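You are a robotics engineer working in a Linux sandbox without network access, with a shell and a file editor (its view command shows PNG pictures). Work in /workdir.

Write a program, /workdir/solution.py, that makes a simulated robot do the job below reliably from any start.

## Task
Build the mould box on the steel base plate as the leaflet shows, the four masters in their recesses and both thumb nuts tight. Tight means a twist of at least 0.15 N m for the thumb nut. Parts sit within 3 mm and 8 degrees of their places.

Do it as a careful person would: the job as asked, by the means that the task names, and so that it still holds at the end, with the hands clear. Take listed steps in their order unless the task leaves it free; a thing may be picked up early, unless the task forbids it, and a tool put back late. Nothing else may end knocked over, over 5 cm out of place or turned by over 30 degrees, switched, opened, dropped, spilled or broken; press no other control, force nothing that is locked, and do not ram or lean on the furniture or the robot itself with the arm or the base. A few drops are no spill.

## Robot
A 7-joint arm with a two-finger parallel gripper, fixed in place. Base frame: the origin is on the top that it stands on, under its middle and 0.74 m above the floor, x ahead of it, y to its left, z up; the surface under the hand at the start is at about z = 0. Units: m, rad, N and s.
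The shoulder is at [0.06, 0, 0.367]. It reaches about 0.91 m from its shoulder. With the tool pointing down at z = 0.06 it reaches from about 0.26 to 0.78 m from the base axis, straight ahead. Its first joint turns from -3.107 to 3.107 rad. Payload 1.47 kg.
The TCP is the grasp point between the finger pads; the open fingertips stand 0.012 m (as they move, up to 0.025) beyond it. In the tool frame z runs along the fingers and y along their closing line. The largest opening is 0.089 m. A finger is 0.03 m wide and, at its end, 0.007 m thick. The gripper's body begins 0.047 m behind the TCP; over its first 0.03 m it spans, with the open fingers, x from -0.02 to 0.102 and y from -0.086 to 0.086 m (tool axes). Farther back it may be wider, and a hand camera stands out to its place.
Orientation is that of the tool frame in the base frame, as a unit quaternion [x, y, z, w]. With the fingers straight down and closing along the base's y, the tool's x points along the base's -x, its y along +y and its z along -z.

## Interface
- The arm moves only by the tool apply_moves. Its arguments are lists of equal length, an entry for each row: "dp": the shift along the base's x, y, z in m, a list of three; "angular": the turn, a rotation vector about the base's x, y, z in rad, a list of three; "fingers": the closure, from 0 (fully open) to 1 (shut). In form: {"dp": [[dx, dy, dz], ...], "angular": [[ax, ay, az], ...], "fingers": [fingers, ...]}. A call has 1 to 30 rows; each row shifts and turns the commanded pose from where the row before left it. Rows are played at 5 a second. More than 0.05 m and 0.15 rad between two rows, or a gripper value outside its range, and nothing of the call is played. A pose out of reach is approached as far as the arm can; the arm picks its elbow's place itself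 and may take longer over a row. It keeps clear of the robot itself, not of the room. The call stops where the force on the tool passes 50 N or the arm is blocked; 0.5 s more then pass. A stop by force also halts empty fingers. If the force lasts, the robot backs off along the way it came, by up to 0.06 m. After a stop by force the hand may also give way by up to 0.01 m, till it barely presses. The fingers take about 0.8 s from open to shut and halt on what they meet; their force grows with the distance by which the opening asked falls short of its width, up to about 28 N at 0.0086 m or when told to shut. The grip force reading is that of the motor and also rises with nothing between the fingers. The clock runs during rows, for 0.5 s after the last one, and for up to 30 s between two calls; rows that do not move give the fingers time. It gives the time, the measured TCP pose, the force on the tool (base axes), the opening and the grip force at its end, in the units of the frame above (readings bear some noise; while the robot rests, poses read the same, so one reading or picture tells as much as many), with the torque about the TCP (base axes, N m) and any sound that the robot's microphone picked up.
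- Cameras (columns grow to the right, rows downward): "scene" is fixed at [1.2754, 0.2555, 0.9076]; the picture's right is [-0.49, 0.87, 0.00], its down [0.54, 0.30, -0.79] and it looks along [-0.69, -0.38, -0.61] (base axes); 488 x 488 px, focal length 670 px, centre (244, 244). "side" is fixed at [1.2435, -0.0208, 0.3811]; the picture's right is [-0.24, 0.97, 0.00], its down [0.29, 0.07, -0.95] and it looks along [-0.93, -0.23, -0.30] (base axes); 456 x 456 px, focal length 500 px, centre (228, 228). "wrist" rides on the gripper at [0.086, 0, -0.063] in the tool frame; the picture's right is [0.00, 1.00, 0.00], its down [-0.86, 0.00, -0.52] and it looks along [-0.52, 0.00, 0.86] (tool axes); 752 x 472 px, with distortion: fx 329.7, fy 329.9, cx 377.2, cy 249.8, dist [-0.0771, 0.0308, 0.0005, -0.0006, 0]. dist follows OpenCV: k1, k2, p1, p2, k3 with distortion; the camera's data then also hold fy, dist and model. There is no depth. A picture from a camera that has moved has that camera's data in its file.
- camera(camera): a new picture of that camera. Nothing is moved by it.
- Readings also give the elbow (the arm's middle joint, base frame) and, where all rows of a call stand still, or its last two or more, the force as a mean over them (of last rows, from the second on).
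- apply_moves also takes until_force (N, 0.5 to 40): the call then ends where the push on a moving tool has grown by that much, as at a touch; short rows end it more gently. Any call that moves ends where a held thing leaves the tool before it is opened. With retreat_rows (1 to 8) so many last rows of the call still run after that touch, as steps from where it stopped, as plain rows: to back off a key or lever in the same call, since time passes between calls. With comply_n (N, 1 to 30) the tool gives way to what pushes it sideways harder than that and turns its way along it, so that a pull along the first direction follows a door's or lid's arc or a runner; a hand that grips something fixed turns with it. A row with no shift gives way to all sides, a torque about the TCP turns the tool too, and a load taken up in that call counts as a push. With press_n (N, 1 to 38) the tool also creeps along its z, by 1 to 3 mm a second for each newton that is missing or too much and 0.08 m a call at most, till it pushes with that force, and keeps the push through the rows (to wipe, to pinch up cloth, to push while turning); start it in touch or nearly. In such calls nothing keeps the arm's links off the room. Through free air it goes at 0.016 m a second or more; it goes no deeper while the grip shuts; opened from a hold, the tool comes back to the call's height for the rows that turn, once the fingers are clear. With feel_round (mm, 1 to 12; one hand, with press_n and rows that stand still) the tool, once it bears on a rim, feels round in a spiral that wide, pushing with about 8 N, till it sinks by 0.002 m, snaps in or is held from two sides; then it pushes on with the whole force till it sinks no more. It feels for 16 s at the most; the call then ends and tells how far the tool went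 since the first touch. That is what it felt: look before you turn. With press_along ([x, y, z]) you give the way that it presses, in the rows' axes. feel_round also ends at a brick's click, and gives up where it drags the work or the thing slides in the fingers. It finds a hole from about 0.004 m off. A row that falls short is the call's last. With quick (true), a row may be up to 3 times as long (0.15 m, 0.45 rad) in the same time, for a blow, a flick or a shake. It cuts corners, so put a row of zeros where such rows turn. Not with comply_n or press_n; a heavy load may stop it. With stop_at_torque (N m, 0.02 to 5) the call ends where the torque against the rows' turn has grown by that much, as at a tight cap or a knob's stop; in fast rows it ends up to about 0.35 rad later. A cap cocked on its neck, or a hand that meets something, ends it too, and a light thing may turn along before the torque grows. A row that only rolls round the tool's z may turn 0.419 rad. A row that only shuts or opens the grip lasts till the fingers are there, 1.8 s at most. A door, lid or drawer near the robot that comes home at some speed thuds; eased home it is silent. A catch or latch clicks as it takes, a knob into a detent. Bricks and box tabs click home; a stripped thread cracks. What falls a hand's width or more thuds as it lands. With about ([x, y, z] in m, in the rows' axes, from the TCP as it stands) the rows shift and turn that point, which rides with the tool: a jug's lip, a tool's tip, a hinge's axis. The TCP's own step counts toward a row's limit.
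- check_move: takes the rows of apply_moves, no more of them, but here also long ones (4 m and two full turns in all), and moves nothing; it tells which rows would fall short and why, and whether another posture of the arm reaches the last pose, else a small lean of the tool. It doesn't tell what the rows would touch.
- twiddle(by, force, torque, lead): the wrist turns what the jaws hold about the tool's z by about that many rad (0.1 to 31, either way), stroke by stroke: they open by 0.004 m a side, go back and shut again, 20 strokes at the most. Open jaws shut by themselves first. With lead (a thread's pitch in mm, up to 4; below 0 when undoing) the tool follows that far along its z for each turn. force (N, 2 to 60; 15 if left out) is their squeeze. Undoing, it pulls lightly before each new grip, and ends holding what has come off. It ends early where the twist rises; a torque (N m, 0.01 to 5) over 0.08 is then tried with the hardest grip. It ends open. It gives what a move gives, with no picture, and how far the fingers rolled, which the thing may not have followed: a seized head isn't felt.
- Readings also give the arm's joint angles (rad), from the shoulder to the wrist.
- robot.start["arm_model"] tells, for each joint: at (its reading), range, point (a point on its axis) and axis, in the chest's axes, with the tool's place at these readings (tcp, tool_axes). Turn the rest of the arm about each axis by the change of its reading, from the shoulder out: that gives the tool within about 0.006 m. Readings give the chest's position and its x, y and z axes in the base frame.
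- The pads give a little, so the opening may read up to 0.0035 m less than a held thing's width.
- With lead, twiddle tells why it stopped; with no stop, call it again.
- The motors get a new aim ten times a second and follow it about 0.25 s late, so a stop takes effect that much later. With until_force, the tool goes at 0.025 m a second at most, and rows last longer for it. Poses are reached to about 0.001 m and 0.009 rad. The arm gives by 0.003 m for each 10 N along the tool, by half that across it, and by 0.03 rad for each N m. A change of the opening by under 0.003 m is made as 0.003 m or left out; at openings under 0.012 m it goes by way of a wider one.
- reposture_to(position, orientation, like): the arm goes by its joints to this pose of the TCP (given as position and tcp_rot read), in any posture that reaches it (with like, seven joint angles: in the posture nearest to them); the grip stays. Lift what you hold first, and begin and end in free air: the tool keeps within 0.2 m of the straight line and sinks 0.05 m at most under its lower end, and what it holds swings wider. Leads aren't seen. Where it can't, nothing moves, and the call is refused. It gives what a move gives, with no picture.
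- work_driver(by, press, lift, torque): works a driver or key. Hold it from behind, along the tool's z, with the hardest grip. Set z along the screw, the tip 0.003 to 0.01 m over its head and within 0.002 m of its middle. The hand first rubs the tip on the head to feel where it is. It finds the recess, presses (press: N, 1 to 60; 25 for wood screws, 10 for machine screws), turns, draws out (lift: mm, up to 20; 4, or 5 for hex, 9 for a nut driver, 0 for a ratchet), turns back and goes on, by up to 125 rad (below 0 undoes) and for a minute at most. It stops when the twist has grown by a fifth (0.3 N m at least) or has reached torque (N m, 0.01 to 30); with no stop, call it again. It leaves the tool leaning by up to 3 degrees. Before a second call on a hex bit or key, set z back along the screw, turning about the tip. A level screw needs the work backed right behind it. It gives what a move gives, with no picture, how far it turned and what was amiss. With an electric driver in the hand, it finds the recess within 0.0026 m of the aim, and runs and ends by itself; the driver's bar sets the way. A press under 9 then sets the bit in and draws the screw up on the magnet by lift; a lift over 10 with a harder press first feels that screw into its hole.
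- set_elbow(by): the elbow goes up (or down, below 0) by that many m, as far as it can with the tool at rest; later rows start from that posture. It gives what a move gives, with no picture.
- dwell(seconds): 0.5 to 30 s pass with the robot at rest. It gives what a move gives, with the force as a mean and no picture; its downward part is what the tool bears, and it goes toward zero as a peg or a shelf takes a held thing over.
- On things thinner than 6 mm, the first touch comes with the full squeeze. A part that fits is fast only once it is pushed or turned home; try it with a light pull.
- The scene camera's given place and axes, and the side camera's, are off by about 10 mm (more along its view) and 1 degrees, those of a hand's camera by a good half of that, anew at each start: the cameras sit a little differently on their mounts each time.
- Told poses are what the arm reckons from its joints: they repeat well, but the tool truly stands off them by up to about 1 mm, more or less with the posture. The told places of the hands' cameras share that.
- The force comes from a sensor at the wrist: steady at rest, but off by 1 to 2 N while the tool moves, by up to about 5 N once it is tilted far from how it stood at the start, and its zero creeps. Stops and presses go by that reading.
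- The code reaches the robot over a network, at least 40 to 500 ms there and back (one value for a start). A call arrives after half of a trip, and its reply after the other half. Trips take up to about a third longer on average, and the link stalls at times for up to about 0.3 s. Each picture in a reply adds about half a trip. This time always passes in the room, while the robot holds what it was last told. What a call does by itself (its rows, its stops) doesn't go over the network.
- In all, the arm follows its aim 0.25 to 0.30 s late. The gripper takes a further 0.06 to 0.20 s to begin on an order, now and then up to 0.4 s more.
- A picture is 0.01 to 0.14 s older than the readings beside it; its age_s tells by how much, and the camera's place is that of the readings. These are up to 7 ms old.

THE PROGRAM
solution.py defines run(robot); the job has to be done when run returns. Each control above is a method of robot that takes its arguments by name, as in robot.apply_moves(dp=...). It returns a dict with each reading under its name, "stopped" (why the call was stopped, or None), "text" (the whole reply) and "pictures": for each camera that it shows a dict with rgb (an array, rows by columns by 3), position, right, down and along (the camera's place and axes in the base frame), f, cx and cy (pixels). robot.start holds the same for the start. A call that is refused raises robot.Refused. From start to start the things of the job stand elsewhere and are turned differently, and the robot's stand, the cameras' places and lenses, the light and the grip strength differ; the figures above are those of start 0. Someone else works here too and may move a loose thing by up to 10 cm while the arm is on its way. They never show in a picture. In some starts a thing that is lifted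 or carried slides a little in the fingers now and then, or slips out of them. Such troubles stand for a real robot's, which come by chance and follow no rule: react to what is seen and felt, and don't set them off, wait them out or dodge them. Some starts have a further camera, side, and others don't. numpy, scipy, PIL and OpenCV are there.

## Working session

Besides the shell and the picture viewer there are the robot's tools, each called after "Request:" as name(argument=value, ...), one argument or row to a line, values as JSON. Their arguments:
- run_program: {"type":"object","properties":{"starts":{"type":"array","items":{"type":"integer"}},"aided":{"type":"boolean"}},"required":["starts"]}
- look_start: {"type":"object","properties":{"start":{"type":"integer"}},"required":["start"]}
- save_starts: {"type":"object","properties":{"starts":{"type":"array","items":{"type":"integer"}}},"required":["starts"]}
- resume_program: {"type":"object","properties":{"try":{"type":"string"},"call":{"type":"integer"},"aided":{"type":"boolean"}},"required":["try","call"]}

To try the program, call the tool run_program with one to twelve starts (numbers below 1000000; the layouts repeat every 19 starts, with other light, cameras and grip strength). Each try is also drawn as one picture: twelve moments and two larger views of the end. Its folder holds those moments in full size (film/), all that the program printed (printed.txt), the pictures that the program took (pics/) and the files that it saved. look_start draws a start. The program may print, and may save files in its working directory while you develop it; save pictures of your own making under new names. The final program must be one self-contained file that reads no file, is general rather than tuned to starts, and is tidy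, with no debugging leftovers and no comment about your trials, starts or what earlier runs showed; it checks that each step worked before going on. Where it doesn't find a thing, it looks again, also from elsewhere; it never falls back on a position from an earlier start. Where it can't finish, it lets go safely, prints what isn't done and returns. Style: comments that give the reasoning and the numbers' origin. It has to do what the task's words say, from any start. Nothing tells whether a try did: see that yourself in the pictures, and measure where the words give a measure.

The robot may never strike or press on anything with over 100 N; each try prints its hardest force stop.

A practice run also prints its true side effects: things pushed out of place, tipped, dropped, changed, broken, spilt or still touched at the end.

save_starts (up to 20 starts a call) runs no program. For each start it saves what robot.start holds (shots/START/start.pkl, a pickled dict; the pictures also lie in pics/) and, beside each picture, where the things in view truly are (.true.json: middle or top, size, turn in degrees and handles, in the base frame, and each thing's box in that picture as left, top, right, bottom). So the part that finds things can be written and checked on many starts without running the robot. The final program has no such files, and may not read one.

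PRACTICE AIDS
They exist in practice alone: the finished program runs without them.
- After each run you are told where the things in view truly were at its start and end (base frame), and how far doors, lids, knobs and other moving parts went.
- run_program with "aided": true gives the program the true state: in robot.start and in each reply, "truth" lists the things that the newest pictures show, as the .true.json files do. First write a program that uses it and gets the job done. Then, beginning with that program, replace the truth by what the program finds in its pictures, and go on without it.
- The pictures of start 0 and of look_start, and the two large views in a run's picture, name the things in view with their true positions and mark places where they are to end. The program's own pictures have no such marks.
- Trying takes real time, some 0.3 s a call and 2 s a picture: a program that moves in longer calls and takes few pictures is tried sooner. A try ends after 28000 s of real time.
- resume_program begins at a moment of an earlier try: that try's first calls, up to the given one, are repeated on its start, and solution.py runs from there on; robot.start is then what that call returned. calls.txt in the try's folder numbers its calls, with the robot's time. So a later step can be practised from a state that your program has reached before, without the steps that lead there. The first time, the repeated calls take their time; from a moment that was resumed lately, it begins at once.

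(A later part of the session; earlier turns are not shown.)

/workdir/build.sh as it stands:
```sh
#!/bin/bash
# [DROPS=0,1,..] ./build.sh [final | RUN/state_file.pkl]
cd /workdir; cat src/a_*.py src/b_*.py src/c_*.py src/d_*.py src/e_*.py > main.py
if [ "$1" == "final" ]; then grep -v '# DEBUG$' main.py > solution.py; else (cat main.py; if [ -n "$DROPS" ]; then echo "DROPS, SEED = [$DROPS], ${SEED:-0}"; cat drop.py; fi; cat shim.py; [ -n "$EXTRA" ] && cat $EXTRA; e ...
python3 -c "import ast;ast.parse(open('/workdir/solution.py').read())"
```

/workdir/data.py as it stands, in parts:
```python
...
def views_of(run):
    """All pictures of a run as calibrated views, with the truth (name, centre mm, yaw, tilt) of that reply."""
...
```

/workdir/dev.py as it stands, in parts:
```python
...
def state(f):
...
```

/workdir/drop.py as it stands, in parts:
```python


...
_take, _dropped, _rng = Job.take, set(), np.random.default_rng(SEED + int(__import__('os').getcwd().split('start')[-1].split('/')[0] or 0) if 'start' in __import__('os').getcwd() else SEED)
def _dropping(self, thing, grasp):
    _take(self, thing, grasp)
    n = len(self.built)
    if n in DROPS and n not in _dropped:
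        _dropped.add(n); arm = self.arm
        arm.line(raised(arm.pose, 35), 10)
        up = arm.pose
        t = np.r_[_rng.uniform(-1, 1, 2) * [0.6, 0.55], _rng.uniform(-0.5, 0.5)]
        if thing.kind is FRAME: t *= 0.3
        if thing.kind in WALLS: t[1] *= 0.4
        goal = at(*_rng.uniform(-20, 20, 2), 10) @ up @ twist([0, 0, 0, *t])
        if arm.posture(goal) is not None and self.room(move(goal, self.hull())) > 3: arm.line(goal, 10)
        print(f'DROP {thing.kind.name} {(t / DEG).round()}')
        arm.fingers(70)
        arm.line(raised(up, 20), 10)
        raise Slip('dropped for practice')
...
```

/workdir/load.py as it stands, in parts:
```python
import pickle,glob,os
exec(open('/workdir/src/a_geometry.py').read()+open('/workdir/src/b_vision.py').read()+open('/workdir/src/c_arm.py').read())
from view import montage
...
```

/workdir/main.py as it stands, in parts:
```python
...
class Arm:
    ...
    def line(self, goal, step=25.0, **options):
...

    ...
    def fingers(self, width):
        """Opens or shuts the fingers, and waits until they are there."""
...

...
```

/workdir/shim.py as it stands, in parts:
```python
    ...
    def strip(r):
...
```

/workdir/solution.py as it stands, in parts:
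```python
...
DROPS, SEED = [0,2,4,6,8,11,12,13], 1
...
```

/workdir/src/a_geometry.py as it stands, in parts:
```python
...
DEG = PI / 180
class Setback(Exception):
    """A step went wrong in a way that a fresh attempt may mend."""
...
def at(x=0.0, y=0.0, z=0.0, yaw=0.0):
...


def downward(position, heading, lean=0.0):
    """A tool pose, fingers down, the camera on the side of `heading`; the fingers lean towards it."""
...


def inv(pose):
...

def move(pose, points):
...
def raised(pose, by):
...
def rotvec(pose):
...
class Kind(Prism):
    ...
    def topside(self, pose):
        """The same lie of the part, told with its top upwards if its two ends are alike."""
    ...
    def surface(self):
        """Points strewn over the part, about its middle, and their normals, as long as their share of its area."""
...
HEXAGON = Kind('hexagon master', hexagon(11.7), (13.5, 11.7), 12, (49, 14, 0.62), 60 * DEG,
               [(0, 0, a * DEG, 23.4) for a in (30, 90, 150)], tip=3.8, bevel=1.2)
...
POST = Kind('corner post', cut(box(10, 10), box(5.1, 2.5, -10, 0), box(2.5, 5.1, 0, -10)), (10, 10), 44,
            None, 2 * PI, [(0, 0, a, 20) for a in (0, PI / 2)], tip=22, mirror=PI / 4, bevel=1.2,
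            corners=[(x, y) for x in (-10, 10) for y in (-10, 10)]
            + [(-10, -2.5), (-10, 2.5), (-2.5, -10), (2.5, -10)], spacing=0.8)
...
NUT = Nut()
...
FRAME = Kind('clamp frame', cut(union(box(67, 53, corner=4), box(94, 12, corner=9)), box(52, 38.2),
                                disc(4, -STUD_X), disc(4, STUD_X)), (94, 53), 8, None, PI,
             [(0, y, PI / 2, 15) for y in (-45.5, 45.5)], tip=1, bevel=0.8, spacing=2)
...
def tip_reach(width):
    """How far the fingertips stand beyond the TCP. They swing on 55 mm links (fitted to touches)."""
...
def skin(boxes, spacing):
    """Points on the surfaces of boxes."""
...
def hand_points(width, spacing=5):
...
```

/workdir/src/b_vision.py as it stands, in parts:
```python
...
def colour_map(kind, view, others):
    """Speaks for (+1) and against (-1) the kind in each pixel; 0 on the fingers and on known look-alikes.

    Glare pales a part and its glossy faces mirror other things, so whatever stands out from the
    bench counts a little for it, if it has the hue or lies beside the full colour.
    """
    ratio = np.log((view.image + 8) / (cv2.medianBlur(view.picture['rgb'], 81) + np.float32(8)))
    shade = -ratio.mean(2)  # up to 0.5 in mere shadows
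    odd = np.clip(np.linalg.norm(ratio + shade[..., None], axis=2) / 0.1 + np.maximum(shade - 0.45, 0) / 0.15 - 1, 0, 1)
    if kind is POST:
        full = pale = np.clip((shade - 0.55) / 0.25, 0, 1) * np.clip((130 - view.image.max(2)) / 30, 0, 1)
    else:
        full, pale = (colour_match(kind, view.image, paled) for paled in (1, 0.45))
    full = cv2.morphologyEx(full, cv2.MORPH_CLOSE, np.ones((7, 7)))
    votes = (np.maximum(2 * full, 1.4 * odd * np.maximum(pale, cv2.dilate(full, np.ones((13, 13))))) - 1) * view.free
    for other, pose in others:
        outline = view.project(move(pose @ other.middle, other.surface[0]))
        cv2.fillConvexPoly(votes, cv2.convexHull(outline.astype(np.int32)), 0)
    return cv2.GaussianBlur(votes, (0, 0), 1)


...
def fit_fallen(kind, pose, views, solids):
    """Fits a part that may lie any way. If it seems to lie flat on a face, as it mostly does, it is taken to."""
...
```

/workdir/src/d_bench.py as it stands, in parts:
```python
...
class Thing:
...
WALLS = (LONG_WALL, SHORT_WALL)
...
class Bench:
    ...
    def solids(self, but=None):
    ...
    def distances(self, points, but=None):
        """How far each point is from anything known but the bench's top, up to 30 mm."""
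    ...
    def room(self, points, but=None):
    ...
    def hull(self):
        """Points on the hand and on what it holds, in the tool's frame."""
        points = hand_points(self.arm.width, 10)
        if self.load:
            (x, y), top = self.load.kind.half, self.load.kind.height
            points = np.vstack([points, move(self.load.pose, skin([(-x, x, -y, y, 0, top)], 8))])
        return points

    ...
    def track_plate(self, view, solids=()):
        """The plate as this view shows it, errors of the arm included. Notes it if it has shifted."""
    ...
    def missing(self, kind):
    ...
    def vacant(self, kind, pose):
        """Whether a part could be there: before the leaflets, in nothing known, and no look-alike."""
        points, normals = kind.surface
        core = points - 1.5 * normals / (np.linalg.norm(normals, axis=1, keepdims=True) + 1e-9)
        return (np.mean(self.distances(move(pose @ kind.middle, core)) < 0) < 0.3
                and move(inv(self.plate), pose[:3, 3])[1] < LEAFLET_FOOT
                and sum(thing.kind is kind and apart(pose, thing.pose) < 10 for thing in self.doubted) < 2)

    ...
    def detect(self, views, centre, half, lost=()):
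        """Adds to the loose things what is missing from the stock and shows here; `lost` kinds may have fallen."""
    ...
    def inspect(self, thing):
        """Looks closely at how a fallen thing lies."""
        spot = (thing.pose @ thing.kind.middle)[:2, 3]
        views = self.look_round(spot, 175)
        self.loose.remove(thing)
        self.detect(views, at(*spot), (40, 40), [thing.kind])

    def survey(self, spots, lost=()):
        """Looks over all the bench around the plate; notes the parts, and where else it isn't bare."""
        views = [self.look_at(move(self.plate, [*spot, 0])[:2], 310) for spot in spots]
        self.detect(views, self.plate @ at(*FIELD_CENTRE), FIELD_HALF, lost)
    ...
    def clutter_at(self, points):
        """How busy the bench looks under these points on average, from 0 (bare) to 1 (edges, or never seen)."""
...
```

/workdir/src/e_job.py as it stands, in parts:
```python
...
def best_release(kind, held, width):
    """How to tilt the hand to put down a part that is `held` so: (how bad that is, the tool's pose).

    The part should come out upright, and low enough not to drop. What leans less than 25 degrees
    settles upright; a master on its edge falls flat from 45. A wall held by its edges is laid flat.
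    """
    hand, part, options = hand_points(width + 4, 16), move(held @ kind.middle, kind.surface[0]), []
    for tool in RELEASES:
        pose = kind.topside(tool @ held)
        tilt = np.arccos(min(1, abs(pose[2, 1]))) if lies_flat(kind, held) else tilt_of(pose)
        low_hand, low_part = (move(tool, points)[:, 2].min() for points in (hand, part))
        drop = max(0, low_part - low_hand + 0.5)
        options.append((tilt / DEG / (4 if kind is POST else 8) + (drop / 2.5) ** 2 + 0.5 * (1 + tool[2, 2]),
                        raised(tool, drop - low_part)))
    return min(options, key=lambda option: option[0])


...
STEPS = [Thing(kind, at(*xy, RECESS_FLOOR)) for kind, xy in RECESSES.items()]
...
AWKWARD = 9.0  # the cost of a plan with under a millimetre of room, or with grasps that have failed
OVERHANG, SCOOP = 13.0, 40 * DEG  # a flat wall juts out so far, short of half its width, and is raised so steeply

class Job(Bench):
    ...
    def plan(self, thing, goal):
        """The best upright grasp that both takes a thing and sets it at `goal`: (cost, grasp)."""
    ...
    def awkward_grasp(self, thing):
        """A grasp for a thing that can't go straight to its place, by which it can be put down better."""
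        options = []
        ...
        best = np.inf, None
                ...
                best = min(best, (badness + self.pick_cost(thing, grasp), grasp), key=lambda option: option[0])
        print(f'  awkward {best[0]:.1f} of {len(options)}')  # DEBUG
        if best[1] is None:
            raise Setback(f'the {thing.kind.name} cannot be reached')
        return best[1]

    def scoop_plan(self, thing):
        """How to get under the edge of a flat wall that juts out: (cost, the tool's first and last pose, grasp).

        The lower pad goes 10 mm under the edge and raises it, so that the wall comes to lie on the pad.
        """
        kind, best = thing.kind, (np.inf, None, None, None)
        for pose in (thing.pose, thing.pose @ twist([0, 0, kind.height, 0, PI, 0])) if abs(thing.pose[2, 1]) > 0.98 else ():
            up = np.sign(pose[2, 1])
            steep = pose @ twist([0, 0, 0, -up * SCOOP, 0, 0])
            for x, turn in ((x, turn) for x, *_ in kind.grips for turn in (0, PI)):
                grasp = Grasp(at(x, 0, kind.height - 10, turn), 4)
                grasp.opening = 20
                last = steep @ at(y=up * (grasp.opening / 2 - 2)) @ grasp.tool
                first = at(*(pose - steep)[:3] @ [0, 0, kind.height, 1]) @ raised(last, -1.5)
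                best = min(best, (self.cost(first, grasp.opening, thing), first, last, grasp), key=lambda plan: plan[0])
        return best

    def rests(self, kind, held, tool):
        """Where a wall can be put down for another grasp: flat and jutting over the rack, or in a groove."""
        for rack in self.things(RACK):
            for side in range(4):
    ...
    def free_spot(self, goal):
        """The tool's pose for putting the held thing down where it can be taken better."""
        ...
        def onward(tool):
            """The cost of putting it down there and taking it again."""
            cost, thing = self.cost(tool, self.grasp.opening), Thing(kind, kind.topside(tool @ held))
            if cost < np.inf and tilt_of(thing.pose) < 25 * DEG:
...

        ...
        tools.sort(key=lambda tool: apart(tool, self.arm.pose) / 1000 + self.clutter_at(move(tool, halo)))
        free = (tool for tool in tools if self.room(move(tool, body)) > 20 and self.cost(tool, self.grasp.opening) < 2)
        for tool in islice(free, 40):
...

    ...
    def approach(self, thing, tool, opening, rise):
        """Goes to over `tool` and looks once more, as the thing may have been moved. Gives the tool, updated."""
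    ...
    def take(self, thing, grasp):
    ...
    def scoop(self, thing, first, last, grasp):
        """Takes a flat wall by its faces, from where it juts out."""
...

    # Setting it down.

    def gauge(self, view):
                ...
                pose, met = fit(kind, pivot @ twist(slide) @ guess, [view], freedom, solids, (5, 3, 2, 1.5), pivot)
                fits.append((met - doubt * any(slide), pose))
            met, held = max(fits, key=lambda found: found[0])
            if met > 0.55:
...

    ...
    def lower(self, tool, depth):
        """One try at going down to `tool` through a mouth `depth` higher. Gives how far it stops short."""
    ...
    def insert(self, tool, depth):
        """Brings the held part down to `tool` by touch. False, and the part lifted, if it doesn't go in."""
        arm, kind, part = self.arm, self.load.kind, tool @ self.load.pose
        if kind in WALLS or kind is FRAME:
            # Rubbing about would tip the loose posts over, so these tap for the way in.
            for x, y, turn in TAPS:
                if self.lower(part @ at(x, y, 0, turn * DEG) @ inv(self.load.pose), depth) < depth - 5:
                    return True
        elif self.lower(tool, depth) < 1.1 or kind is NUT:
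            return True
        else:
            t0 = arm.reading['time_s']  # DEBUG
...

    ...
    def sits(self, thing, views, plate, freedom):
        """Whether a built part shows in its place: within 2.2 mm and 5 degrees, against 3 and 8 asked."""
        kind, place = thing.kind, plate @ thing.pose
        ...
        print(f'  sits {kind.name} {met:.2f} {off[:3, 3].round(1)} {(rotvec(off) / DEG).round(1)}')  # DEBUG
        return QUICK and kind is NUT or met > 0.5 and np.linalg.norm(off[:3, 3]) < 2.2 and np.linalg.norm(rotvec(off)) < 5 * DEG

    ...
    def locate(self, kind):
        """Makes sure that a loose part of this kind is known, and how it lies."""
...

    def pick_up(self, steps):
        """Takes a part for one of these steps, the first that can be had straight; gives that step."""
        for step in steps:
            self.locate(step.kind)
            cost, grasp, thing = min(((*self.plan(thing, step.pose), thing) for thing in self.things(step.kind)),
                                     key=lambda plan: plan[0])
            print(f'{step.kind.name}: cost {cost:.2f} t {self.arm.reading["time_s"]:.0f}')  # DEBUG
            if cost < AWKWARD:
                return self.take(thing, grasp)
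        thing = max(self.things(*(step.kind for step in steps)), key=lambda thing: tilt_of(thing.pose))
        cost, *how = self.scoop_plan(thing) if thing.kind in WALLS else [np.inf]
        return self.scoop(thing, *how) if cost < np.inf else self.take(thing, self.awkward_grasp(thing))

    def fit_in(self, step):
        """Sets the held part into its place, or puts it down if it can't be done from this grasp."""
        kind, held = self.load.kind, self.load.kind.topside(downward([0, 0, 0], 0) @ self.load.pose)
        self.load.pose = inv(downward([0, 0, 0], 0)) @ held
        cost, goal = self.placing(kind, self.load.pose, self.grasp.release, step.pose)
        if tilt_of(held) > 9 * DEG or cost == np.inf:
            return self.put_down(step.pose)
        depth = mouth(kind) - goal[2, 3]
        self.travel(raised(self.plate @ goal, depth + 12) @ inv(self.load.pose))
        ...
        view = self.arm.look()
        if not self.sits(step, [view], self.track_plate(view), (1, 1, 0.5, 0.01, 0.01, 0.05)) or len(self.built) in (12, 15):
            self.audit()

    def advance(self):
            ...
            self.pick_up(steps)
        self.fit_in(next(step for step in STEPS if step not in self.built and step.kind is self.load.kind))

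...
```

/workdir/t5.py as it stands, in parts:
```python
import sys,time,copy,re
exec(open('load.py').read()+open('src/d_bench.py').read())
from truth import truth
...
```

```bash
cd /workdir; python3 - <<'E'
p='src/b_vision.py'; s=open(p).read()
s=s.replace("cv2.medianBlur(view.picture['rgb'], 81)","cv2.medianBlur(view.picture['rgb'], 161)")
open(p,'w').write(s)

p='src/d_bench.py'; s=open(p).read()
s=s.replace("""        self.detect(views, at(*spot), (40, 40), [thing.kind])
""","""        self.detect(views, at(*spot), (40, 40), [thing.kind])
        if self.missing(thing.kind) and self.vacant(thing.kind, thing.pose):
            pose, met = fit_fallen(thing.kind, thing.pose, views, self.solids())
            self.loose += [Thing(thing.kind, pose)] * bool(met > 0.45)
""")
s=s.replace("""        return (np.mean(self.distances(move(pose @ kind.middle, core)) < 0) < 0.3
""","""        core = move(pose @ kind.middle, core)
        # The plate's solid has no recesses, so their level doesn't count.
        return (np.mean((self.distances(core) < 0) & (abs(core[:, 2] - 14.5) > 1.5)) < 0.3
""")
open(p,'w').write(s)

p='src/e_job.py'; s=open(p).read()
s=s.replace("""        print(f'  awkward {best[0]:.1f} of {len(options)}')  # DEBUG
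        if best[1] is None:
            raise Setback(f'the {thing.kind.name} cannot be reached')
        return best[1]
""","""        print(f'  awkward {best[0]:.1f} of {len(options)}')  # DEBUG
        return best[1]

    def drag_plan(self, thing):
        \"\"\"How to draw a hemmed-in thing into the open, the shut fingers on its top: their first and last pose.\"\"\"
        body = move(thing.pose @ thing.kind.middle, thing.kind.surface[0])
        top = body[body[:, 2] > body[:, 2].max() - 1]
        spot = top.mean(0) if thing.kind is not FRAME else top[self.distances(raised_points(top), thing).argmax()]
        halo = skin([(-45, 45, -45, 45, 10, 90)], 15) + [*spot[:2], 0]
        least = min(self.room(body, thing), 1) - 0.7

        def openness(shift):
            free = all(self.room(body + shift[:3, 3] * share, thing) > least for share in (0.1, 0.3, 0.6, 1))
            return free * (self.distances(move(shift, halo), thing).mean() - 20 * self.clutter_at(move(shift, body)))

        shifts = sorted((at(yaw=a) @ at(DRAG) @ at(yaw=-a) for a in np.arange(0, 360, 20) * DEG), key=openness, reverse=True)
        tools = [downward(spot, heading * DEG, lean * DEG) @ at(0, side, -tip_reach(0)) for side in (0, 4, -4)
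                 for lean in (0, -20, 20, 40) for heading in range(0, 360, 30)]
        for shift in shifts:
            options = [(sum(self.cost(raised(pose, 6), 0, thing) for pose in (tool, shift @ tool)), tool) for tool in tools]
            cost, tool = min(options, key=lambda option: option[0])
            if cost < np.inf and openness(shift) > 0:
                return tool, shift @ tool
        raise Setback(f'the {thing.kind.name} cannot be reached')
""".replace("raised_points(top)","top + [0, 0, 25]"))
s=s.replace("cost, thing = self.cost(tool, self.grasp.opening), Thing(kind, kind.topside(tool @ held))","cost, thing = self.cost(tool, self.grasp.release), Thing(kind, kind.topside(tool @ held))")
s=s.replace("self.room(move(tool, body)) > 20 and self.cost(tool, self.grasp.opening) < 2)","self.room(move(tool, body)) > 20 and self.cost(tool, self.grasp.release) < 2)")
s=s.replace("hand, part, options = hand_points(width + 4, 16)","hand, part, options = hand_points(max(width + 4, 12.5), 16)")
s=s.replace("""    # Setting it down.
""","""    def drag(self, thing):
        arm = self.arm
        first, last = self.drag_plan(thing)
        print(f'  drag {(last - first)[:2, 3].round()} lean {np.arccos(-first[2, 2]) / DEG:.0f}')  # DEBUG
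        shift = last @ inv(first)
        first = self.approach(thing, first, 0, 30)
        arm.line(raised(first, 9), 5, until_force=5) or arm.line(raised(first, -4), 0.8, until_force=4)
        print(f'  touch {(arm.pose - first)[2, 3]:.1f} F {arm.reading["force"]}')  # DEBUG
        arm.line(shift @ arm.pose, 3, until_force=15)
        print(f'  dragged F {arm.reading["force"]} {arm.reading["stopped"]}')  # DEBUG
        arm.line(raised(arm.pose, 30), 6)
        arm.fingers(30)
        self.stale = arm.pose[:2, 3]

    # Setting it down.
""")
s=s.replace("""                fits.append((met - doubt * any(slide), pose))
""","""                # Down and back look alike from the camera, but things slide down.
                astray = (inv(view.tool) @ pose - self.load.pose)[0, 3]
                fits.append((met - doubt * any(slide) - 0.04 * abs(astray), pose))
""")
s=s.replace("""        elif self.lower(tool, depth) < 1.1 or kind is NUT:
            return True
""","""        elif (self.lower(tool, depth) < 1.1 and not slid) or kind is NUT:
            return True
""")
s=s.replace("""        arm, kind, part = self.arm, self.load.kind, tool @ self.load.pose
""","""        arm, kind, part = self.arm, self.load.kind, tool @ self.load.pose
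        # Where the part has slid, the depth reached doesn't prove that it is in.
        slid = abs((self.load.pose @ kind.middle - inv(self.grasp.tool) @ kind.middle)[2, 3]) > 1
""")
old=s[s.index("    def pick_up(self"):s.index("    def fit_in(self")]
s=s.replace(old,'''    def pick_up(self, steps):
        """Takes a part for one of these steps, if possible so that it can go straight to its place."""
        for step in steps:
            self.locate(step.kind)
            cost, grasp, thing = min(((*self.plan(thing, step.pose), thing) for thing in self.things(step.kind)),
                                     key=lambda plan: plan[0])
            print(f'{step.kind.name}: cost {cost:.2f} t {self.arm.reading["time_s"]:.0f}')  # DEBUG
            if cost < AWKWARD:
                return self.take(thing, grasp)
        things = sorted(self.things(*(step.kind for step in steps)), key=lambda thing: -thing.pose[2, 3])
        for thing in things:
            cost, *how = self.scoop_plan(thing) if thing.kind in WALLS else [np.inf]
            if cost < np.inf:
                return self.scoop(thing, *how)
        for thing in things:
            grasp = self.awkward_grasp(thing)
            if grasp:
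                return self.take(thing, grasp)
        return self.drag(things[0])

''')
s=s.replace("""        self.fit_in(next(step""","""        if self.load:
            self.fit_in(next(step""")
s=s.replace("len(self.built) in (12, 15):","len(self.built) in (4, 8, 12, 15):")
s=s.replace("""OVERHANG, SCOOP =""","""DRAG = 35.0  # a hemmed-in thing is drawn this far: a finger's width and some room
OVERHANG, SCOOP =""")
open(p,'w').write(s)
E
./build.sh; cat > q3.py <<'E'
exec(open('data.py').read())
for run,kind in (('runs/018_start26',HEXAGON),('runs/018_start29',POST)):
    j=state(sorted(glob.glob(run+'/state_*'),key=callno)[-1]); th=j.things(kind)[0]; t=time.time()
    a,b=j.drag_plan(th); print((inv(j.plate)@a)[:3,2:].T.round(2),(inv(j.plate)@b)[:3,3].round(),time.time()-t)
    th.pose=b@inv(a)@th.pose; print(j.plan(th,STEPS[0 if kind is HEXAGON else 7].pose)[0], j.awkward_grasp(th))
j=state(sorted(glob.glob('runs/018_start27/state_*'),key=callno)[-1]); t=time.time(); print(j.free_spot(STEPS[0].pose).round(2),time.time()-t)
j,V=views_of('runs/018_start25')
j=state(sorted(glob.glob('runs/018_start25/state_*'),key=callno)[-1])
for k in (0,3):
  W=V[-3-13*0-k*0:] if k==0 else [v for v in V if v.state and 'state_06' in v.state][-7:-4]
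  for th in j.built[:4]: j.sits(th,W,j.track_plate(W[1]),(1.5, 1.5, 1, 0.03, 0.03, 0.05))
for run,spot in (('runs/018_start25',(477,-373)),('runs/018_start28',(554,-304))):
  j,V=views_of(run); j=state(sorted(glob.glob(run+'/state_*'),key=callno)[-1]); j.loose=[t for t in j.loose if t.kind is not POST]
  j.detect(V[-3:],at(*spot),(40,40),[POST])
E
python3 q3.py
```

```text
[[  0.     0.    -1.  ]
 [118.58  89.35  36.44]] [84. 89. 36.] 1.0084552764892578
  awkward 2.1 of 252
4.4488605232469896 <__main__.Grasp object at 0x7fc8c32db540>
[[ -0.     0.34  -0.94]
 [ 36.09 130.34  43.14]] [  9. 108.  43.] 0.881378173828125
  awkward 2.9 of 232
inf <__main__.Grasp object at 0x7fc8c32e4f30>
[[   0.96   -0.19   -0.2   658.48]
 [  -0.27   -0.67   -0.69 -154.15]
 [   0.      0.72   -0.69   28.65]
 [   0.      0.      0.      1.  ]] 0.5348381996154785
 plate 0.81 [-0.4  0.2 -0. ] -0.0
  sits hexagon master 0.82 [ 0.6  0.3 -0.2] [-0.9 -0.2  0.8]
 plate 0.81 [-0.4  0.2 -0. ] -0.0
  sits teardrop master 0.92 [0.3 0.8 0.3] [-0.1 -0.1  1. ]
 plate 0.81 [-0.4  0.2 -0. ] -0.0
  sits heart master 0.81 [-0.6  1.8  1. ] [0.7 0.1 0.7]
 plate 0.81 [-0.4  0.2 -0. ] -0.0
  sits ring master 0.86 [-0.4  0.8  0.4] [ 1.2 -0.7 -0. ]
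 plate 0.78 [-0.   0.   0.5] -0.0
  sits hexagon master 0.94 [ 1.1 -0.  -0.1] [0.1 0.1 0.1]
 plate 0.78 [-0.   0.   0.5] -0.0
  sits teardrop master 0.98 [0.8 0.4 0.3] [-0.   0.4 -0.4]
 plate 0.78 [-0.   0.   0.5] -0.0
  sits heart master 0.66 [0.  1.6 1.3] [0.4 0.  0.1]
 plate 0.78 [-0.   0.   0.5] -0.0
  sits ring master 0.89 [0.1 0.3 0.4] [-0.3 -0.7  0. ]
  corner post 0.62@480,-359,22/0 0.50@439,-332,22/0
  corner post 1.68@477,-373,11/90 1.68@477,-373,11/90
  corner post 0.60@547,-291,22/0 0.57@545,-308,22/0 0.52@518,-292,22/0
  corner post 1.58@555,-305,11/90 1.58@555,-305,11/90 1.57@555,-305,11/90
```

```bash
cd /workdir; cat > q4.py <<'E'
exec(open('data.py').read())
import io,contextlib
j,V=views_of('runs/018_start25')
j=state(sorted(glob.glob('runs/018_start25/state_*'),key=callno)[-1])
for fr in ((1.5,1.5,1.5,0.1,0.1,0.05),(2,2,2,0.2,0.2,0.1)):
  for k in (0,3):
    W=V[-3:] if k==0 else [v for v in V if v.state and 'state_06' in v.state][-7:-4]
    pl=j.track_plate(W[1])
    for th in j.built[2:3]: j.sits(th,W,pl,fr)
out=io.StringIO()
for run in sorted(glob.glob('runs/017_*')):
    j,V=views_of(run); j=state(sorted(glob.glob(run+'/state_12*'),key=callno)[0])
    W=[v for v in V if v.state and 'state_11' in v.state][-3:]
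    with contextlib.redirect_stdout(out):
        pl=j.track_plate(W[1])
        for th in j.built: j.sits(th,W,pl,(1.5,1.5,1.5,0.1,0.1,0.05))
R=[]
for l in out.getvalue().split('\n'):
    if 'sits' in l:
        a=re.findall(r'\[([^\]]*)\]',l); p=np.array(a[0].split(),float); r=np.array(a[1].split(),float); R.append((np.linalg.norm(p),np.linalg.norm(r),l.strip()))
for r in sorted(R,key=lambda r:-r[0])[:5]+sorted(R,key=lambda r:-r[1])[:5]: print(r[2])
E
python3 q4.py
```

```text
 plate 0.81 [-0.4  0.2 -0. ] -0.0
  sits heart master 0.83 [-0.5  2.1  1.3] [ 5.5 -0.6  1. ]
 plate 0.78 [-0.   0.   0.5] -0.0
  sits heart master 0.73 [-0.   1.7  1.6] [2.8 0.3 0.3]
 plate 0.81 [-0.4  0.2 -0. ] -0.0
  sits heart master 0.85 [-0.6  2.2  1.5] [ 6.4 -1.2  1.1]
 plate 0.78 [-0.   0.   0.5] -0.0
  sits heart master 0.63 [0.3 1.4 1.8] [1.  6.2 2.7]
sits long wall 0.91 [-1.1  0.6  0.9] [-0.1  0.1 -0.1]
sits heart master 0.83 [ 0.1 -1.2 -0.3] [ 0.6 -0.8 -0.2]
sits short wall 0.83 [0.8 0.5 0.8] [-0.   0.1  0.1]
sits long wall 0.78 [ 1.2 -0.1  0.2] [-0.8 -0.1 -0.8]
sits teardrop master 0.92 [0.3 0.4 1.1] [-0.6 -1.1  0.3]
sits hexagon master 0.80 [ 0.5 -0.4 -0.4] [4.1 6.1 0. ]
sits hexagon master 0.84 [-0.5  0.1 -0. ] [3.7 3.8 0.6]
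sits ring master 0.70 [-0.2 -0.3 -0. ] [ 4.8 -0.6  0. ]
sits hexagon master 0.87 [-0.  -0.3 -0.8] [ 2.8 -3.1  0.7]
sits ring master 0.83 [ 0.5 -0.3  0.2] [-2.7 -2.9  0. ]
```

```bash
cd /workdir; python3 - <<'E'
p='src/e_job.py'; s=open(p).read()
s=s.replace("within 2.2 mm and 5 degrees, against 3 and 8 asked.","within 1.9 mm and 6 degrees, against 3 and 8 asked.")
s=s.replace("np.linalg.norm(off[:3, 3]) < 2.2 and np.linalg.norm(rotvec(off)) < 5 * DEG","np.linalg.norm(off[:3, 3]) < 1.9 and np.linalg.norm(rotvec(off)) < 6 * DEG")
s=s.replace("(1.5, 1.5, 1, 0.03, 0.03, 0.05)","(1.5, 1.5, 1.5, 0.04, 0.04, 0.05)")
open(p,'w').write(s)
p='drop.py'; s=open(p).read()
s=s.replace("    if n in DROPS and n not in _dropped:","    if n in DROPS and n not in _dropped and (n >= 8 or _start < EARLY):")
s=s.replace("def _dropping(","_start, EARLY = int(__import__('os').getcwd().split('start')[-1].split('/')[0] or 0) if 'start' in __import__('os').getcwd() else 0, 30\ndef _dropping(")
s=s.replace("print(f'DROP {thing.kind.name} {(t / DEG).round()}')","print(f'DROP {thing.kind.name} {(t / DEG).round()} {_start}')")
open(p,'w').write(s)
E
DROPS=0,2,4,6,8,11,12,13,14 SEED=1 ./build.sh; cat > lg.sh <<'E'
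#!/bin/bash
# lg.sh RUN [pattern] [n]
grep -v "^ plate\|sits\|calib\|mount" runs/$1/debug.txt | sed -n "/${2:-DROP}/,\$p" | sed 's/ stop None//; s/ F \[.*//; s/\] plate.*/]/' | cut -c1-120 | uniq | head -${3:-60}
E
chmod +x lg.sh; grep -h DROP runs/018_*/debug.txt | head -8
```

```text
DROP hexagon master [ -1. -17. -25.]
DROP heart master [  3.   8. -19.]
DROP corner post [  0. -10.  26.]
DROP corner post [-17.   3.  20.]
DROP hexagon master [ 14. -12. -22.]
DROP hexagon master [24. 24. 15.]
DROP hexagon master [-31.   0.   1.]
DROP heart master [-33.  -7.  -7.]
```

Request:
run_program(
  starts=[26,29,31,32,33,34],
  aided=true,
)

```text
start 26: the program ran to its end; ended at 2514 s after 1251 calls; force stops 0; side effects: none; picture: runs/019_start26/film.png
truly, at the start (base frame, m): ring master middle [0.461, -0.077, 0.006], turned 57.0 degrees; hexagon master middle [0.426, -0.345, 0.006], turned 29.0 degrees; teardrop master middle [0.68, -0.041, 0.006], turned 35.0 degrees; heart master middle [0.402, 0.04, 0.006], turned -142.0 degrees; corner post middle [0.423, -0.126, 0.022], turned -115.0 degrees; corner post middle [0.378, -0.322, 0.022], turned -160.0 degrees; corner post middle [0.266, -0.38, 0.022], turned -140.0 degrees; corner post middle [0.319, -0.296, 0.022], turned -146.0 degrees; long wall middle [0.309, -0.2, 0.024], turned 180.0 degrees; long wall middle [0.309, -0.23, 0.024], turned 180.0 degrees; short wall middle [0.309, -0.14, 0.024], turned 180.0 degrees; short wall middle [0.309, -0.17, 0.024], turned 180.0 degrees; clamp frame middle [0.699, -0.213, 0.004], turned -88.0 degrees; thumb nut middle [0.82, -0.131, 0.008], turned 156.0 degrees; thumb nut middle [0.509, 0.026, 0.008], turned 82.0 degrees; wall rack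 middle [0.309, -0.185, 0.008], turned 180.0 degrees
truly, at the end (base frame, m): ring master middle [0.547, -0.242, 0.019], turned -33.0 degrees; hexagon master middle [0.501, -0.242, 0.019], turned 0.0 degrees; teardrop master middle [0.547, -0.208, 0.019], turned -92.0 degrees; heart master middle [0.501, -0.207, 0.019], turned 0.0 degrees; corner post middle [0.581, -0.268, 0.03], turned -90.0 degrees; corner post middle [0.467, -0.268, 0.03], turned 180.0 degrees; corner post middle [0.467, -0.182, 0.03], turned 90.0 degrees; corner post middle [0.581, -0.182, 0.03], turned 90.0 degrees; long wall middle [0.524, -0.182, 0.034], turned -180.0 degrees; long wall middle [0.525, -0.268, 0.034], turned -180.0 degrees; short wall middle [0.582, -0.226, 0.034], turned 90.0 degrees; short wall middle [0.394, -0.059, 0.002], turned 59.0 degrees; clamp frame middle [0.699, -0.213, 0.004], turned -88.0 degrees; thumb nut middle [0.82, -0.131, 0.008], turned 156.0 degrees; thumb nut middle [0.509, 0.026, 0.008], turned 82.0 degrees; wall rack middle [0.309, -0.184, 0.008], turned 179.0 degrees
Trying again: dropped for practice.
Trying again: dropped for practice.
Trying again: dropped for practice.
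Trying again: dropped for practice.
Trying again: dropped for practice.
Trying again: dropped for practice.
Trying again: the short wall is not where it was seen.
Trying again: the fingers did not get the short wall.
real 2947 cpu 417

start 29: the program ran to its end; ended at 2803 s after 1317 calls; force stops 0; side effects: none; picture: runs/019_start29/film.png
truly, at the start (base frame, m): ring master middle [0.539, -0.427, 0.006], turned 14.0 degrees; hexagon master middle [0.272, -0.112, 0.006], turned -31.0 degrees; teardrop master middle [0.566, -0.106, 0.006], turned 10.0 degrees; heart master middle [0.364, -0.114, 0.006], turned 110.0 degrees; corner post middle [0.406, -0.459, 0.022], turned -36.0 degrees; corner post middle [0.237, -0.425, 0.022], turned -4.0 degrees; corner post middle [0.331, -0.427, 0.022], turned 124.0 degrees; corner post middle [0.407, -0.195, 0.022], turned -101.0 degrees; long wall middle [0.255, -0.341, 0.024], turned 176.0 degrees; long wall middle [0.253, -0.371, 0.024], turned 176.0 degrees; short wall middle [0.259, -0.281, 0.024], turned 176.0 degrees; short wall middle [0.257, -0.311, 0.024], turned 176.0 degrees; clamp frame middle [0.658, -0.321, 0.004], turned -81.0 degrees; thumb nut middle [0.49, -0.133, 0.008], turned -177.0 degrees; thumb nut middle [0.653, -0.101, 0.008], turned 65.0 degrees; heart brooch middle [0.083, -0.336, 0.006], turned -168.0 degrees
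truly, at the end (base frame, m): ring master middle [0.498, -0.342, 0.019], turned -47.0 degrees; hexagon master middle [0.451, -0.342, 0.019], turned -180.0 degrees; teardrop master middle [0.497, -0.307, 0.019], turned -91.0 degrees; heart master middle [0.451, -0.308, 0.019], turned 180.0 degrees; corner post middle [0.531, -0.282, 0.03], turned 90.0 degrees; corner post middle [0.417, -0.368, 0.03], turned 180.0 degrees; corner post middle [0.531, -0.368, 0.03], turned -90.0 degrees; corner post middle [0.417, -0.282, 0.03], turned 180.0 degrees; long wall middle [0.473, -0.368, 0.034], turned -180.0 degrees; long wall middle [0.474, -0.282, 0.034], turned -180.0 degrees; short wall middle [0.531, -0.325, 0.034], turned 91.0 degrees; short wall middle [0.329, -0.204, 0.002], turned 74.0 degrees; clamp frame middle [0.658, -0.321, 0.004], turned -81.0 degrees; thumb nut middle [0.49, -0.133, 0.008], turned -177.0 degrees; thumb nut middle [0.653, -0.101, 0.008], turned 65.0 degrees; wall rack middle [0.256, -0.325, 0.008], turned 175.0 degrees
Trying again: dropped for practice.
Trying again: dropped for practice.
Trying again: dropped for practice.
Trying again: dropped for practice.
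Trying again: dropped for practice.
Trying again: dropped for practice.
Trying again: the part slipped out of the fingers.
Not done: the same step keeps failing
real 3409 cpu 434

start 31: the program ran to its end; ended at 2077 s after 1068 calls; force stops 0; side effects: none; picture: runs/019_start31/film.png
truly, at the start (base frame, m): ring master middle [0.532, -0.086, 0.006], turned -33.0 degrees; hexagon master middle [0.563, -0.451, 0.006], turned 92.0 degrees; teardrop master middle [0.474, -0.143, 0.006], turned -74.0 degrees; heart master middle [0.414, -0.075, 0.006], turned -139.0 degrees; corner post middle [0.339, -0.425, 0.022], turned -46.0 degrees; corner post middle [0.436, -0.206, 0.022], turned 101.0 degrees; corner post middle [0.451, -0.434, 0.022], turned -86.0 degrees; corner post middle [0.316, -0.362, 0.022], turned -56.0 degrees; long wall middle [0.256, -0.285, 0.024], turned -176.0 degrees; long wall middle [0.258, -0.315, 0.024], turned -176.0 degrees; short wall middle [0.251, -0.225, 0.024], turned -176.0 degrees; short wall middle [0.253, -0.255, 0.024], turned -176.0 degrees; clamp frame middle [0.704, -0.333, 0.004], turned -94.0 degrees; thumb nut middle [0.676, -0.141, 0.008], turned 89.0 degrees; thumb nut middle [0.521, -0.23, 0.008], turned -15.0 degrees; wall rack middle [0.255, -0.27, 0.008], turned -176.0 degrees
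truly, at the end (base frame, m): ring master middle [0.497, -0.342, 0.019], turned -25.0 degrees; hexagon master middle [0.45, -0.342, 0.019], turned -60.0 degrees; teardrop master middle [0.497, -0.308, 0.019], turned -90.0 degrees; heart master middle [0.451, -0.308, 0.019], turned -180.0 degrees; corner post middle [0.417, -0.282, 0.03], turned 90.0 degrees; corner post middle [0.531, -0.282, 0.03], turned 0.0 degrees; corner post middle [0.417, -0.368, 0.03], turned 180.0 degrees; corner post middle [0.531, -0.368, 0.03], turned -89.0 degrees; long wall middle [0.473, -0.282, 0.034], turned 180.0 degrees; long wall middle [0.474, -0.369, 0.034], turned -180.0 degrees; short wall middle [0.531, -0.326, 0.034], turned 90.0 degrees; short wall middle [0.245, -0.396, 0.002], turned -26.0 degrees; clamp frame middle [0.704, -0.333, 0.004], turned -94.0 degrees; thumb nut middle [0.676, -0.141, 0.008], turned 89.0 degrees; thumb nut middle [0.521, -0.23, 0.008], turned -15.0 degrees; long pendant middle [0.162, -0.334, 0.006], turned 177.0 degrees
Trying again: the part slipped out of the fingers.
Trying again: the ring master does not go into its place.
Trying again: dropped for practice.
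Trying again: dropped for practice.
Trying again: the fingers did not get the short wall.
Trying again: the part slipped out of the fingers.
Trying again: the fingers did not get the short wall.
Trying again: the short wall cannot be reached.
real 2574 cpu 391

start 32: the program ran to its end; ended at 2205 s after 1058 calls; force stops 0; side effects: none; picture: runs/019_start32/film.png
truly, at the start (base frame, m): ring master middle [0.756, -0.101, 0.006], turned 3.0 degrees; hexagon master middle [0.567, -0.142, 0.006], turned -20.0 degrees; teardrop master middle [0.392, -0.127, 0.006], turned 40.0 degrees; corner post middle [0.214, -0.396, 0.022], turned -95.0 degrees; corner post middle [0.279, -0.116, 0.022], turned -10.0 degrees; corner post middle [0.243, -0.337, 0.022], turned 13.0 degrees; corner post middle [0.321, -0.38, 0.022], turned -143.0 degrees; long wall middle [0.209, -0.25, 0.024], turned 180.0 degrees; long wall middle [0.209, -0.28, 0.024], turned 180.0 degrees; short wall middle [0.209, -0.19, 0.024], turned 180.0 degrees; short wall middle [0.209, -0.22, 0.024], turned 180.0 degrees; clamp frame middle [0.62, -0.314, 0.004], turned 82.0 degrees; thumb nut middle [0.481, -0.104, 0.008], turned -168.0 degrees; thumb nut middle [0.541, -0.079, 0.008], turned 127.0 degrees
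truly, at the end (base frame, m): ring master middle [0.447, -0.292, 0.019], turned -88.0 degrees; hexagon master middle [0.4, -0.292, 0.019], turned -60.0 degrees; teardrop master middle [0.448, -0.258, 0.019], turned -89.0 degrees; heart master middle [0.4, -0.258, 0.019], turned 179.0 degrees; corner post middle [0.481, -0.318, 0.03], turned -91.0 degrees; corner post middle [0.367, -0.232, 0.03], turned 90.0 degrees; corner post middle [0.367, -0.318, 0.03], turned -180.0 degrees; corner post middle [0.481, -0.232, 0.03], turned 0.0 degrees; long wall middle [0.423, -0.233, 0.034], turned -180.0 degrees; long wall middle [0.423, -0.318, 0.034], turned -180.0 degrees; short wall middle [0.481, -0.276, 0.034], turned 91.0 degrees; short wall middle [0.398, -0.395, 0.002], turned 173.0 degrees; clamp frame middle [0.62, -0.314, 0.004], turned 82.0 degrees; thumb nut middle [0.481, -0.104, 0.008], turned -168.0 degrees; thumb nut middle [0.541, -0.079, 0.008], turned 127.0 degrees; moulding base plate middle [0.424, -0.275, 0.033], turned 180.0 degrees
Trying again: dropped for practice.
Trying again: dropped for practice.
Trying again: the fingers did not get the short wall.
Trying again: the fingers did not get the short wall.
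Not done: the same step keeps failing
real 2756 cpu 396

start 33: the program ran to its end; ended at 2321 s after 1085 calls; force stops 1, the hardest at 50 N; side effects: none; picture: runs/019_start33/film.png
truly, at the start (base frame, m): ring master middle [0.758, -0.173, 0.006], turned 15.0 degrees; hexagon master middle [0.592, -0.131, 0.006], turned -63.0 degrees; teardrop master middle [0.652, -0.07, 0.006], turned -140.0 degrees; heart master middle [0.292, -0.112, 0.006], turned -147.0 degrees; corner post middle [0.278, -0.053, 0.022], turned -133.0 degrees; corner post middle [0.48, -0.431, 0.022], turned 171.0 degrees; corner post middle [0.313, -0.442, 0.022], turned -72.0 degrees; corner post middle [0.493, -0.173, 0.022], turned 134.0 degrees; long wall middle [0.272, -0.353, 0.024], turned -169.0 degrees; long wall middle [0.278, -0.382, 0.024], turned -169.0 degrees; short wall middle [0.26, -0.294, 0.024], turned -169.0 degrees; short wall middle [0.266, -0.324, 0.024], turned -169.0 degrees; clamp frame middle [0.661, -0.331, 0.004], turned -85.0 degrees; thumb nut middle [0.344, -0.232, 0.008], turned 109.0 degrees; thumb nut middle [0.773, -0.116, 0.008], turned -20.0 degrees; wall rack middle [0.269, -0.338, 0.008], turned -169.0 degrees
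truly, at the end (base frame, m): ring master middle [0.497, -0.342, 0.019], turned -98.0 degrees; hexagon master middle [0.45, -0.342, 0.019], turned -120.0 degrees; teardrop master middle [0.498, -0.308, 0.019], turned -88.0 degrees; heart master middle [0.45, -0.308, 0.019], turned -179.0 degrees; corner post middle [0.417, -0.282, 0.03], turned 89.0 degrees; corner post middle [0.417, -0.368, 0.03], turned 180.0 degrees; corner post middle [0.531, -0.368, 0.03], turned -90.0 degrees; corner post middle [0.531, -0.282, 0.03], turned 0.0 degrees; long wall middle [0.474, -0.369, 0.034], turned -180.0 degrees; long wall middle [0.473, -0.282, 0.034], turned -180.0 degrees; short wall middle [0.531, -0.325, 0.034], turned 90.0 degrees; short wall middle [0.22, -0.348, 0.017], turned 102.0 degrees; clamp frame middle [0.661, -0.331, 0.004], turned -85.0 degrees; thumb nut middle [0.344, -0.232, 0.008], turned 109.0 degrees; thumb nut middle [0.773, -0.116, 0.008], turned -20.0 degrees; wall rack middle [0.269, -0.338, 0.008], turned -169.0 degrees
Trying again: dropped for practice.
Trying again: the fingers did not get the short wall.
Trying again: dropped for practice.
Trying again: the fingers did not get the short wall.
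Trying again: the short wall is not where it was seen.
Trying again: the fingers did not get the short wall.
Trying again: the fingers did not get the short wall.
Trying again: the fingers did not get the short wall.
real 2812 cpu 410

start 34: the program ran to its end; ended at 2004 s after 981 calls; force stops 0; side effects: none; picture: runs/019_start34/film.png
truly, at the start (base frame, m): ring master middle [0.672, -0.055, 0.006], turned 8.0 degrees; hexagon master middle [0.676, -0.178, 0.006], turned -93.0 degrees; teardrop master middle [0.669, -0.109, 0.006], turned -122.0 degrees; heart master middle [0.495, -0.148, 0.006], turned 37.0 degrees; corner post middle [0.385, -0.137, 0.022], turned 85.0 degrees; corner post middle [0.343, -0.156, 0.022], turned -11.0 degrees; corner post middle [0.192, -0.383, 0.022], turned 105.0 degrees; corner post middle [0.238, -0.406, 0.022], turned 39.0 degrees; long wall middle [0.257, -0.27, 0.024], turned -179.0 degrees; long wall middle [0.258, -0.3, 0.024], turned -179.0 degrees; short wall middle [0.256, -0.21, 0.024], turned -179.0 degrees; short wall middle [0.256, -0.24, 0.024], turned -179.0 degrees; clamp frame middle [0.704, -0.309, 0.004], turned -91.0 degrees; thumb nut middle [0.597, -0.409, 0.008], turned -129.0 degrees; thumb nut middle [0.782, -0.162, 0.008], turned -180.0 degrees; mould box leaflet middle [0.474, -0.539, 0.133], turned -180.0 degrees
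truly, at the end (base frame, m): ring master middle [0.498, -0.292, 0.019], turned -82.0 degrees; hexagon master middle [0.45, -0.292, 0.019], turned -119.0 degrees; teardrop master middle [0.498, -0.258, 0.019], turned -89.0 degrees; heart master middle [0.45, -0.258, 0.019], turned -179.0 degrees; corner post middle [0.531, -0.318, 0.03], turned -90.0 degrees; corner post middle [0.417, -0.318, 0.03], turned -180.0 degrees; corner post middle [0.531, -0.232, 0.03], turned 0.0 degrees; corner post middle [0.417, -0.232, 0.03], turned 90.0 degrees; long wall middle [0.475, -0.231, 0.034], turned 180.0 degrees; long wall middle [0.475, -0.318, 0.034], turned 180.0 degrees; short wall middle [0.532, -0.275, 0.034], turned 90.0 degrees; short wall middle [0.339, -0.209, 0.002], turned 94.0 degrees; clamp frame middle [0.704, -0.309, 0.004], turned -91.0 degrees; thumb nut middle [0.597, -0.409, 0.008], turned -129.0 degrees; thumb nut middle [0.782, -0.162, 0.008], turned -180.0 degrees; wall rack middle [0.257, -0.254, 0.008], turned -179.0 degrees
Trying again: dropped for practice.
Trying again: dropped for practice.
Not done: the same step keeps failing
real 2387 cpu 356
```

```bash
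cd /workdir; grep -A6 "drag " runs/019_start2[69]/debug.txt | head -16 | cut -c1-140; ./lg.sh 019_start34 "DROP short" 400 | grep -v "  rack\|  long wall\|corner post\|thumb nut" | sed -n '1,75p'
```

```text
runs/019_start26/debug.txt:  drag [ 6. 34.] lean 0
runs/019_start26/debug.txt-  near: met 0.12 moved [-1.1 -0.1 -0. ] 0.3
runs/019_start26/debug.txt-Trying again: the short wall is not where it was seen.
runs/019_start26/debug.txt-  rack 1.91@309,-184,7/0 0.95@374,-186,7/0
runs/019_start26/debug.txt-  short wall 1.06@305,-230,24/0 0.88@307,-203,24/0
runs/019_start26/debug.txt-  short wall 1.83@350,-155,17/90 1.83@350,-155,17/90
runs/019_start26/debug.txt-  short wall 0.95@312,-199,24/0 0.60@309,-139,24/0
DROP short wall [-11.  -1.  25.] 34
Trying again: dropped for practice.
  short wall 1.74@256,-210,24/0 1.17@244,-300,24/0 0.86@245,-270,24/0
  short wall 1.83@333,-252,12/80 1.83@333,-252,12/80
  short wall 0.66@263,-241,24/0
  short wall 1.78@333,-252,13/81 1.78@333,-252,13/81
short wall: cost 4.20 t 628
  near: met 0.85 moved [-0.3 -0.2  0. ] 0.0
  grip 4.0 of 4 err [ 0.2  0.1 -0.1]
  held 0.85 [-0.9  0.9 -0.2] [ 0. -0.  0.]
  lower short 0.1 err [-0.4 -0. ]
  short wall 1.13@244,-300,24/0 0.92@244,-271,24/0
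  short wall 1.89@333,-252,13/79 1.89@333,-252,13/79
  short wall 0.74@261,-208,24/0 0.56@261,-241,24/0
  short wall 1.77@333,-252,13/81 1.77@333,-252,13/80
short wall: cost inf t 744
long wall: cost 3.01 t 744
  near: met 0.80 moved [-0.1 -0.2  0. ] -0.5
  grip 4.0 of 4 err [ 0.4 -0.1  0.3]
  held 0.86 [-0.7  0.9 -0.2] [ 0.  -0.   0.1]
  lower short 1.0 err [ 0.7 -0.4]
  short wall 1.12@244,-299,24/0 0.73@249,-243,24/0
  short wall 1.91@333,-251,12/80 1.91@333,-251,12/80
  short wall 0.72@259,-208,24/0 0.67@264,-270,24/0
  short wall 1.74@333,-252,13/78 1.73@333,-252,13/82
short wall: cost inf t 848
long wall: cost 2.12 t 848
  near: met 0.92 moved [-0.  -0.5  0. ] -0.1
  grip 4.0 of 4 err [0.4 0.2 0.2]
  held 0.89 [-0.6  0.9 -0.1] [ 0.  -0.   0.1]
  lower short 0.2 err [ 0.4 -0.9]
  short wall 0.77@247,-297,24/0 0.72@258,-207,24/0
  short wall 1.86@333,-251,12/80 1.86@333,-251,12/80
  short wall 0.93@269,-299,24/0 0.73@260,-207,24/0
  short wall 1.73@333,-252,13/76 1.73@333,-252,13/77
short wall: cost inf t 949
  awkward 3.3 of 192
  near: met 0.73 moved [0.9 0.2 0.1] 0.2
  ground -3.9
  grip 36.0 of 36 err [0.4 0.2 1.4]
DROP short wall [-34.  -1.  23.] 34
Trying again: dropped for practice.
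  short wall 1.01@268,-298,24/0 0.74@262,-270,24/0
  short wall 1.49@338,-269,1/90 1.47@338,-269,2/90
  short wall 0.82@261,-208,24/0 0.82@268,-298,24/0
  short wall 1.73@338,-269,2/90 1.73@338,-269,2/90
short wall: cost inf t 1040
  awkward inf of 18
  drag [ 6. 34.] lean 20
  near: met 0.93 moved [ 0.6 -0.  -0.2] -0.1
  touch 5.0
  dragged
  short wall 0.95@268,-297,24/0 0.95@265,-269,24/0
  short wall 1.53@339,-257,1/90 1.45@340,-257,3/90
  short wall 0.87@270,-299,24/0 0.83@264,-209,24/0
  short wall 1.69@339,-258,2/90 1.69@339,-258,2/90
short wall: cost inf t 1122
  awkward inf of 30
  drag [ 6. 34.] lean 20
  near: met 0.92 moved [ 0.3 -0.  -0.1] 0.1
  touch 4.8
  dragged
  short wall 1.09@265,-269,24/0 1.07@264,-296,24/0
  short wall 1.56@340,-251,1/90 1.53@340,-251,1/90
  short wall 0.86@271,-298,24/0 0.72@264,-207,24/0
  short wall 1.75@340,-251,2/90 1.75@340,-251,2/90
short wall: cost inf t 1205
  awkward inf of 18
  drag [ 6. 34.] lean 20
  near: met 0.94 moved [ 0.3 -0.  -0.3] 0.2
  touch 5.4
  dragged
  short wall 1.14@266,-296,24/0 1.06@266,-268,24/0
  short wall 1.53@340,-248,1/90 1.46@341,-248,2/90
  short wall 0.92@271,-298,24/0 0.76@265,-207,24/0
```

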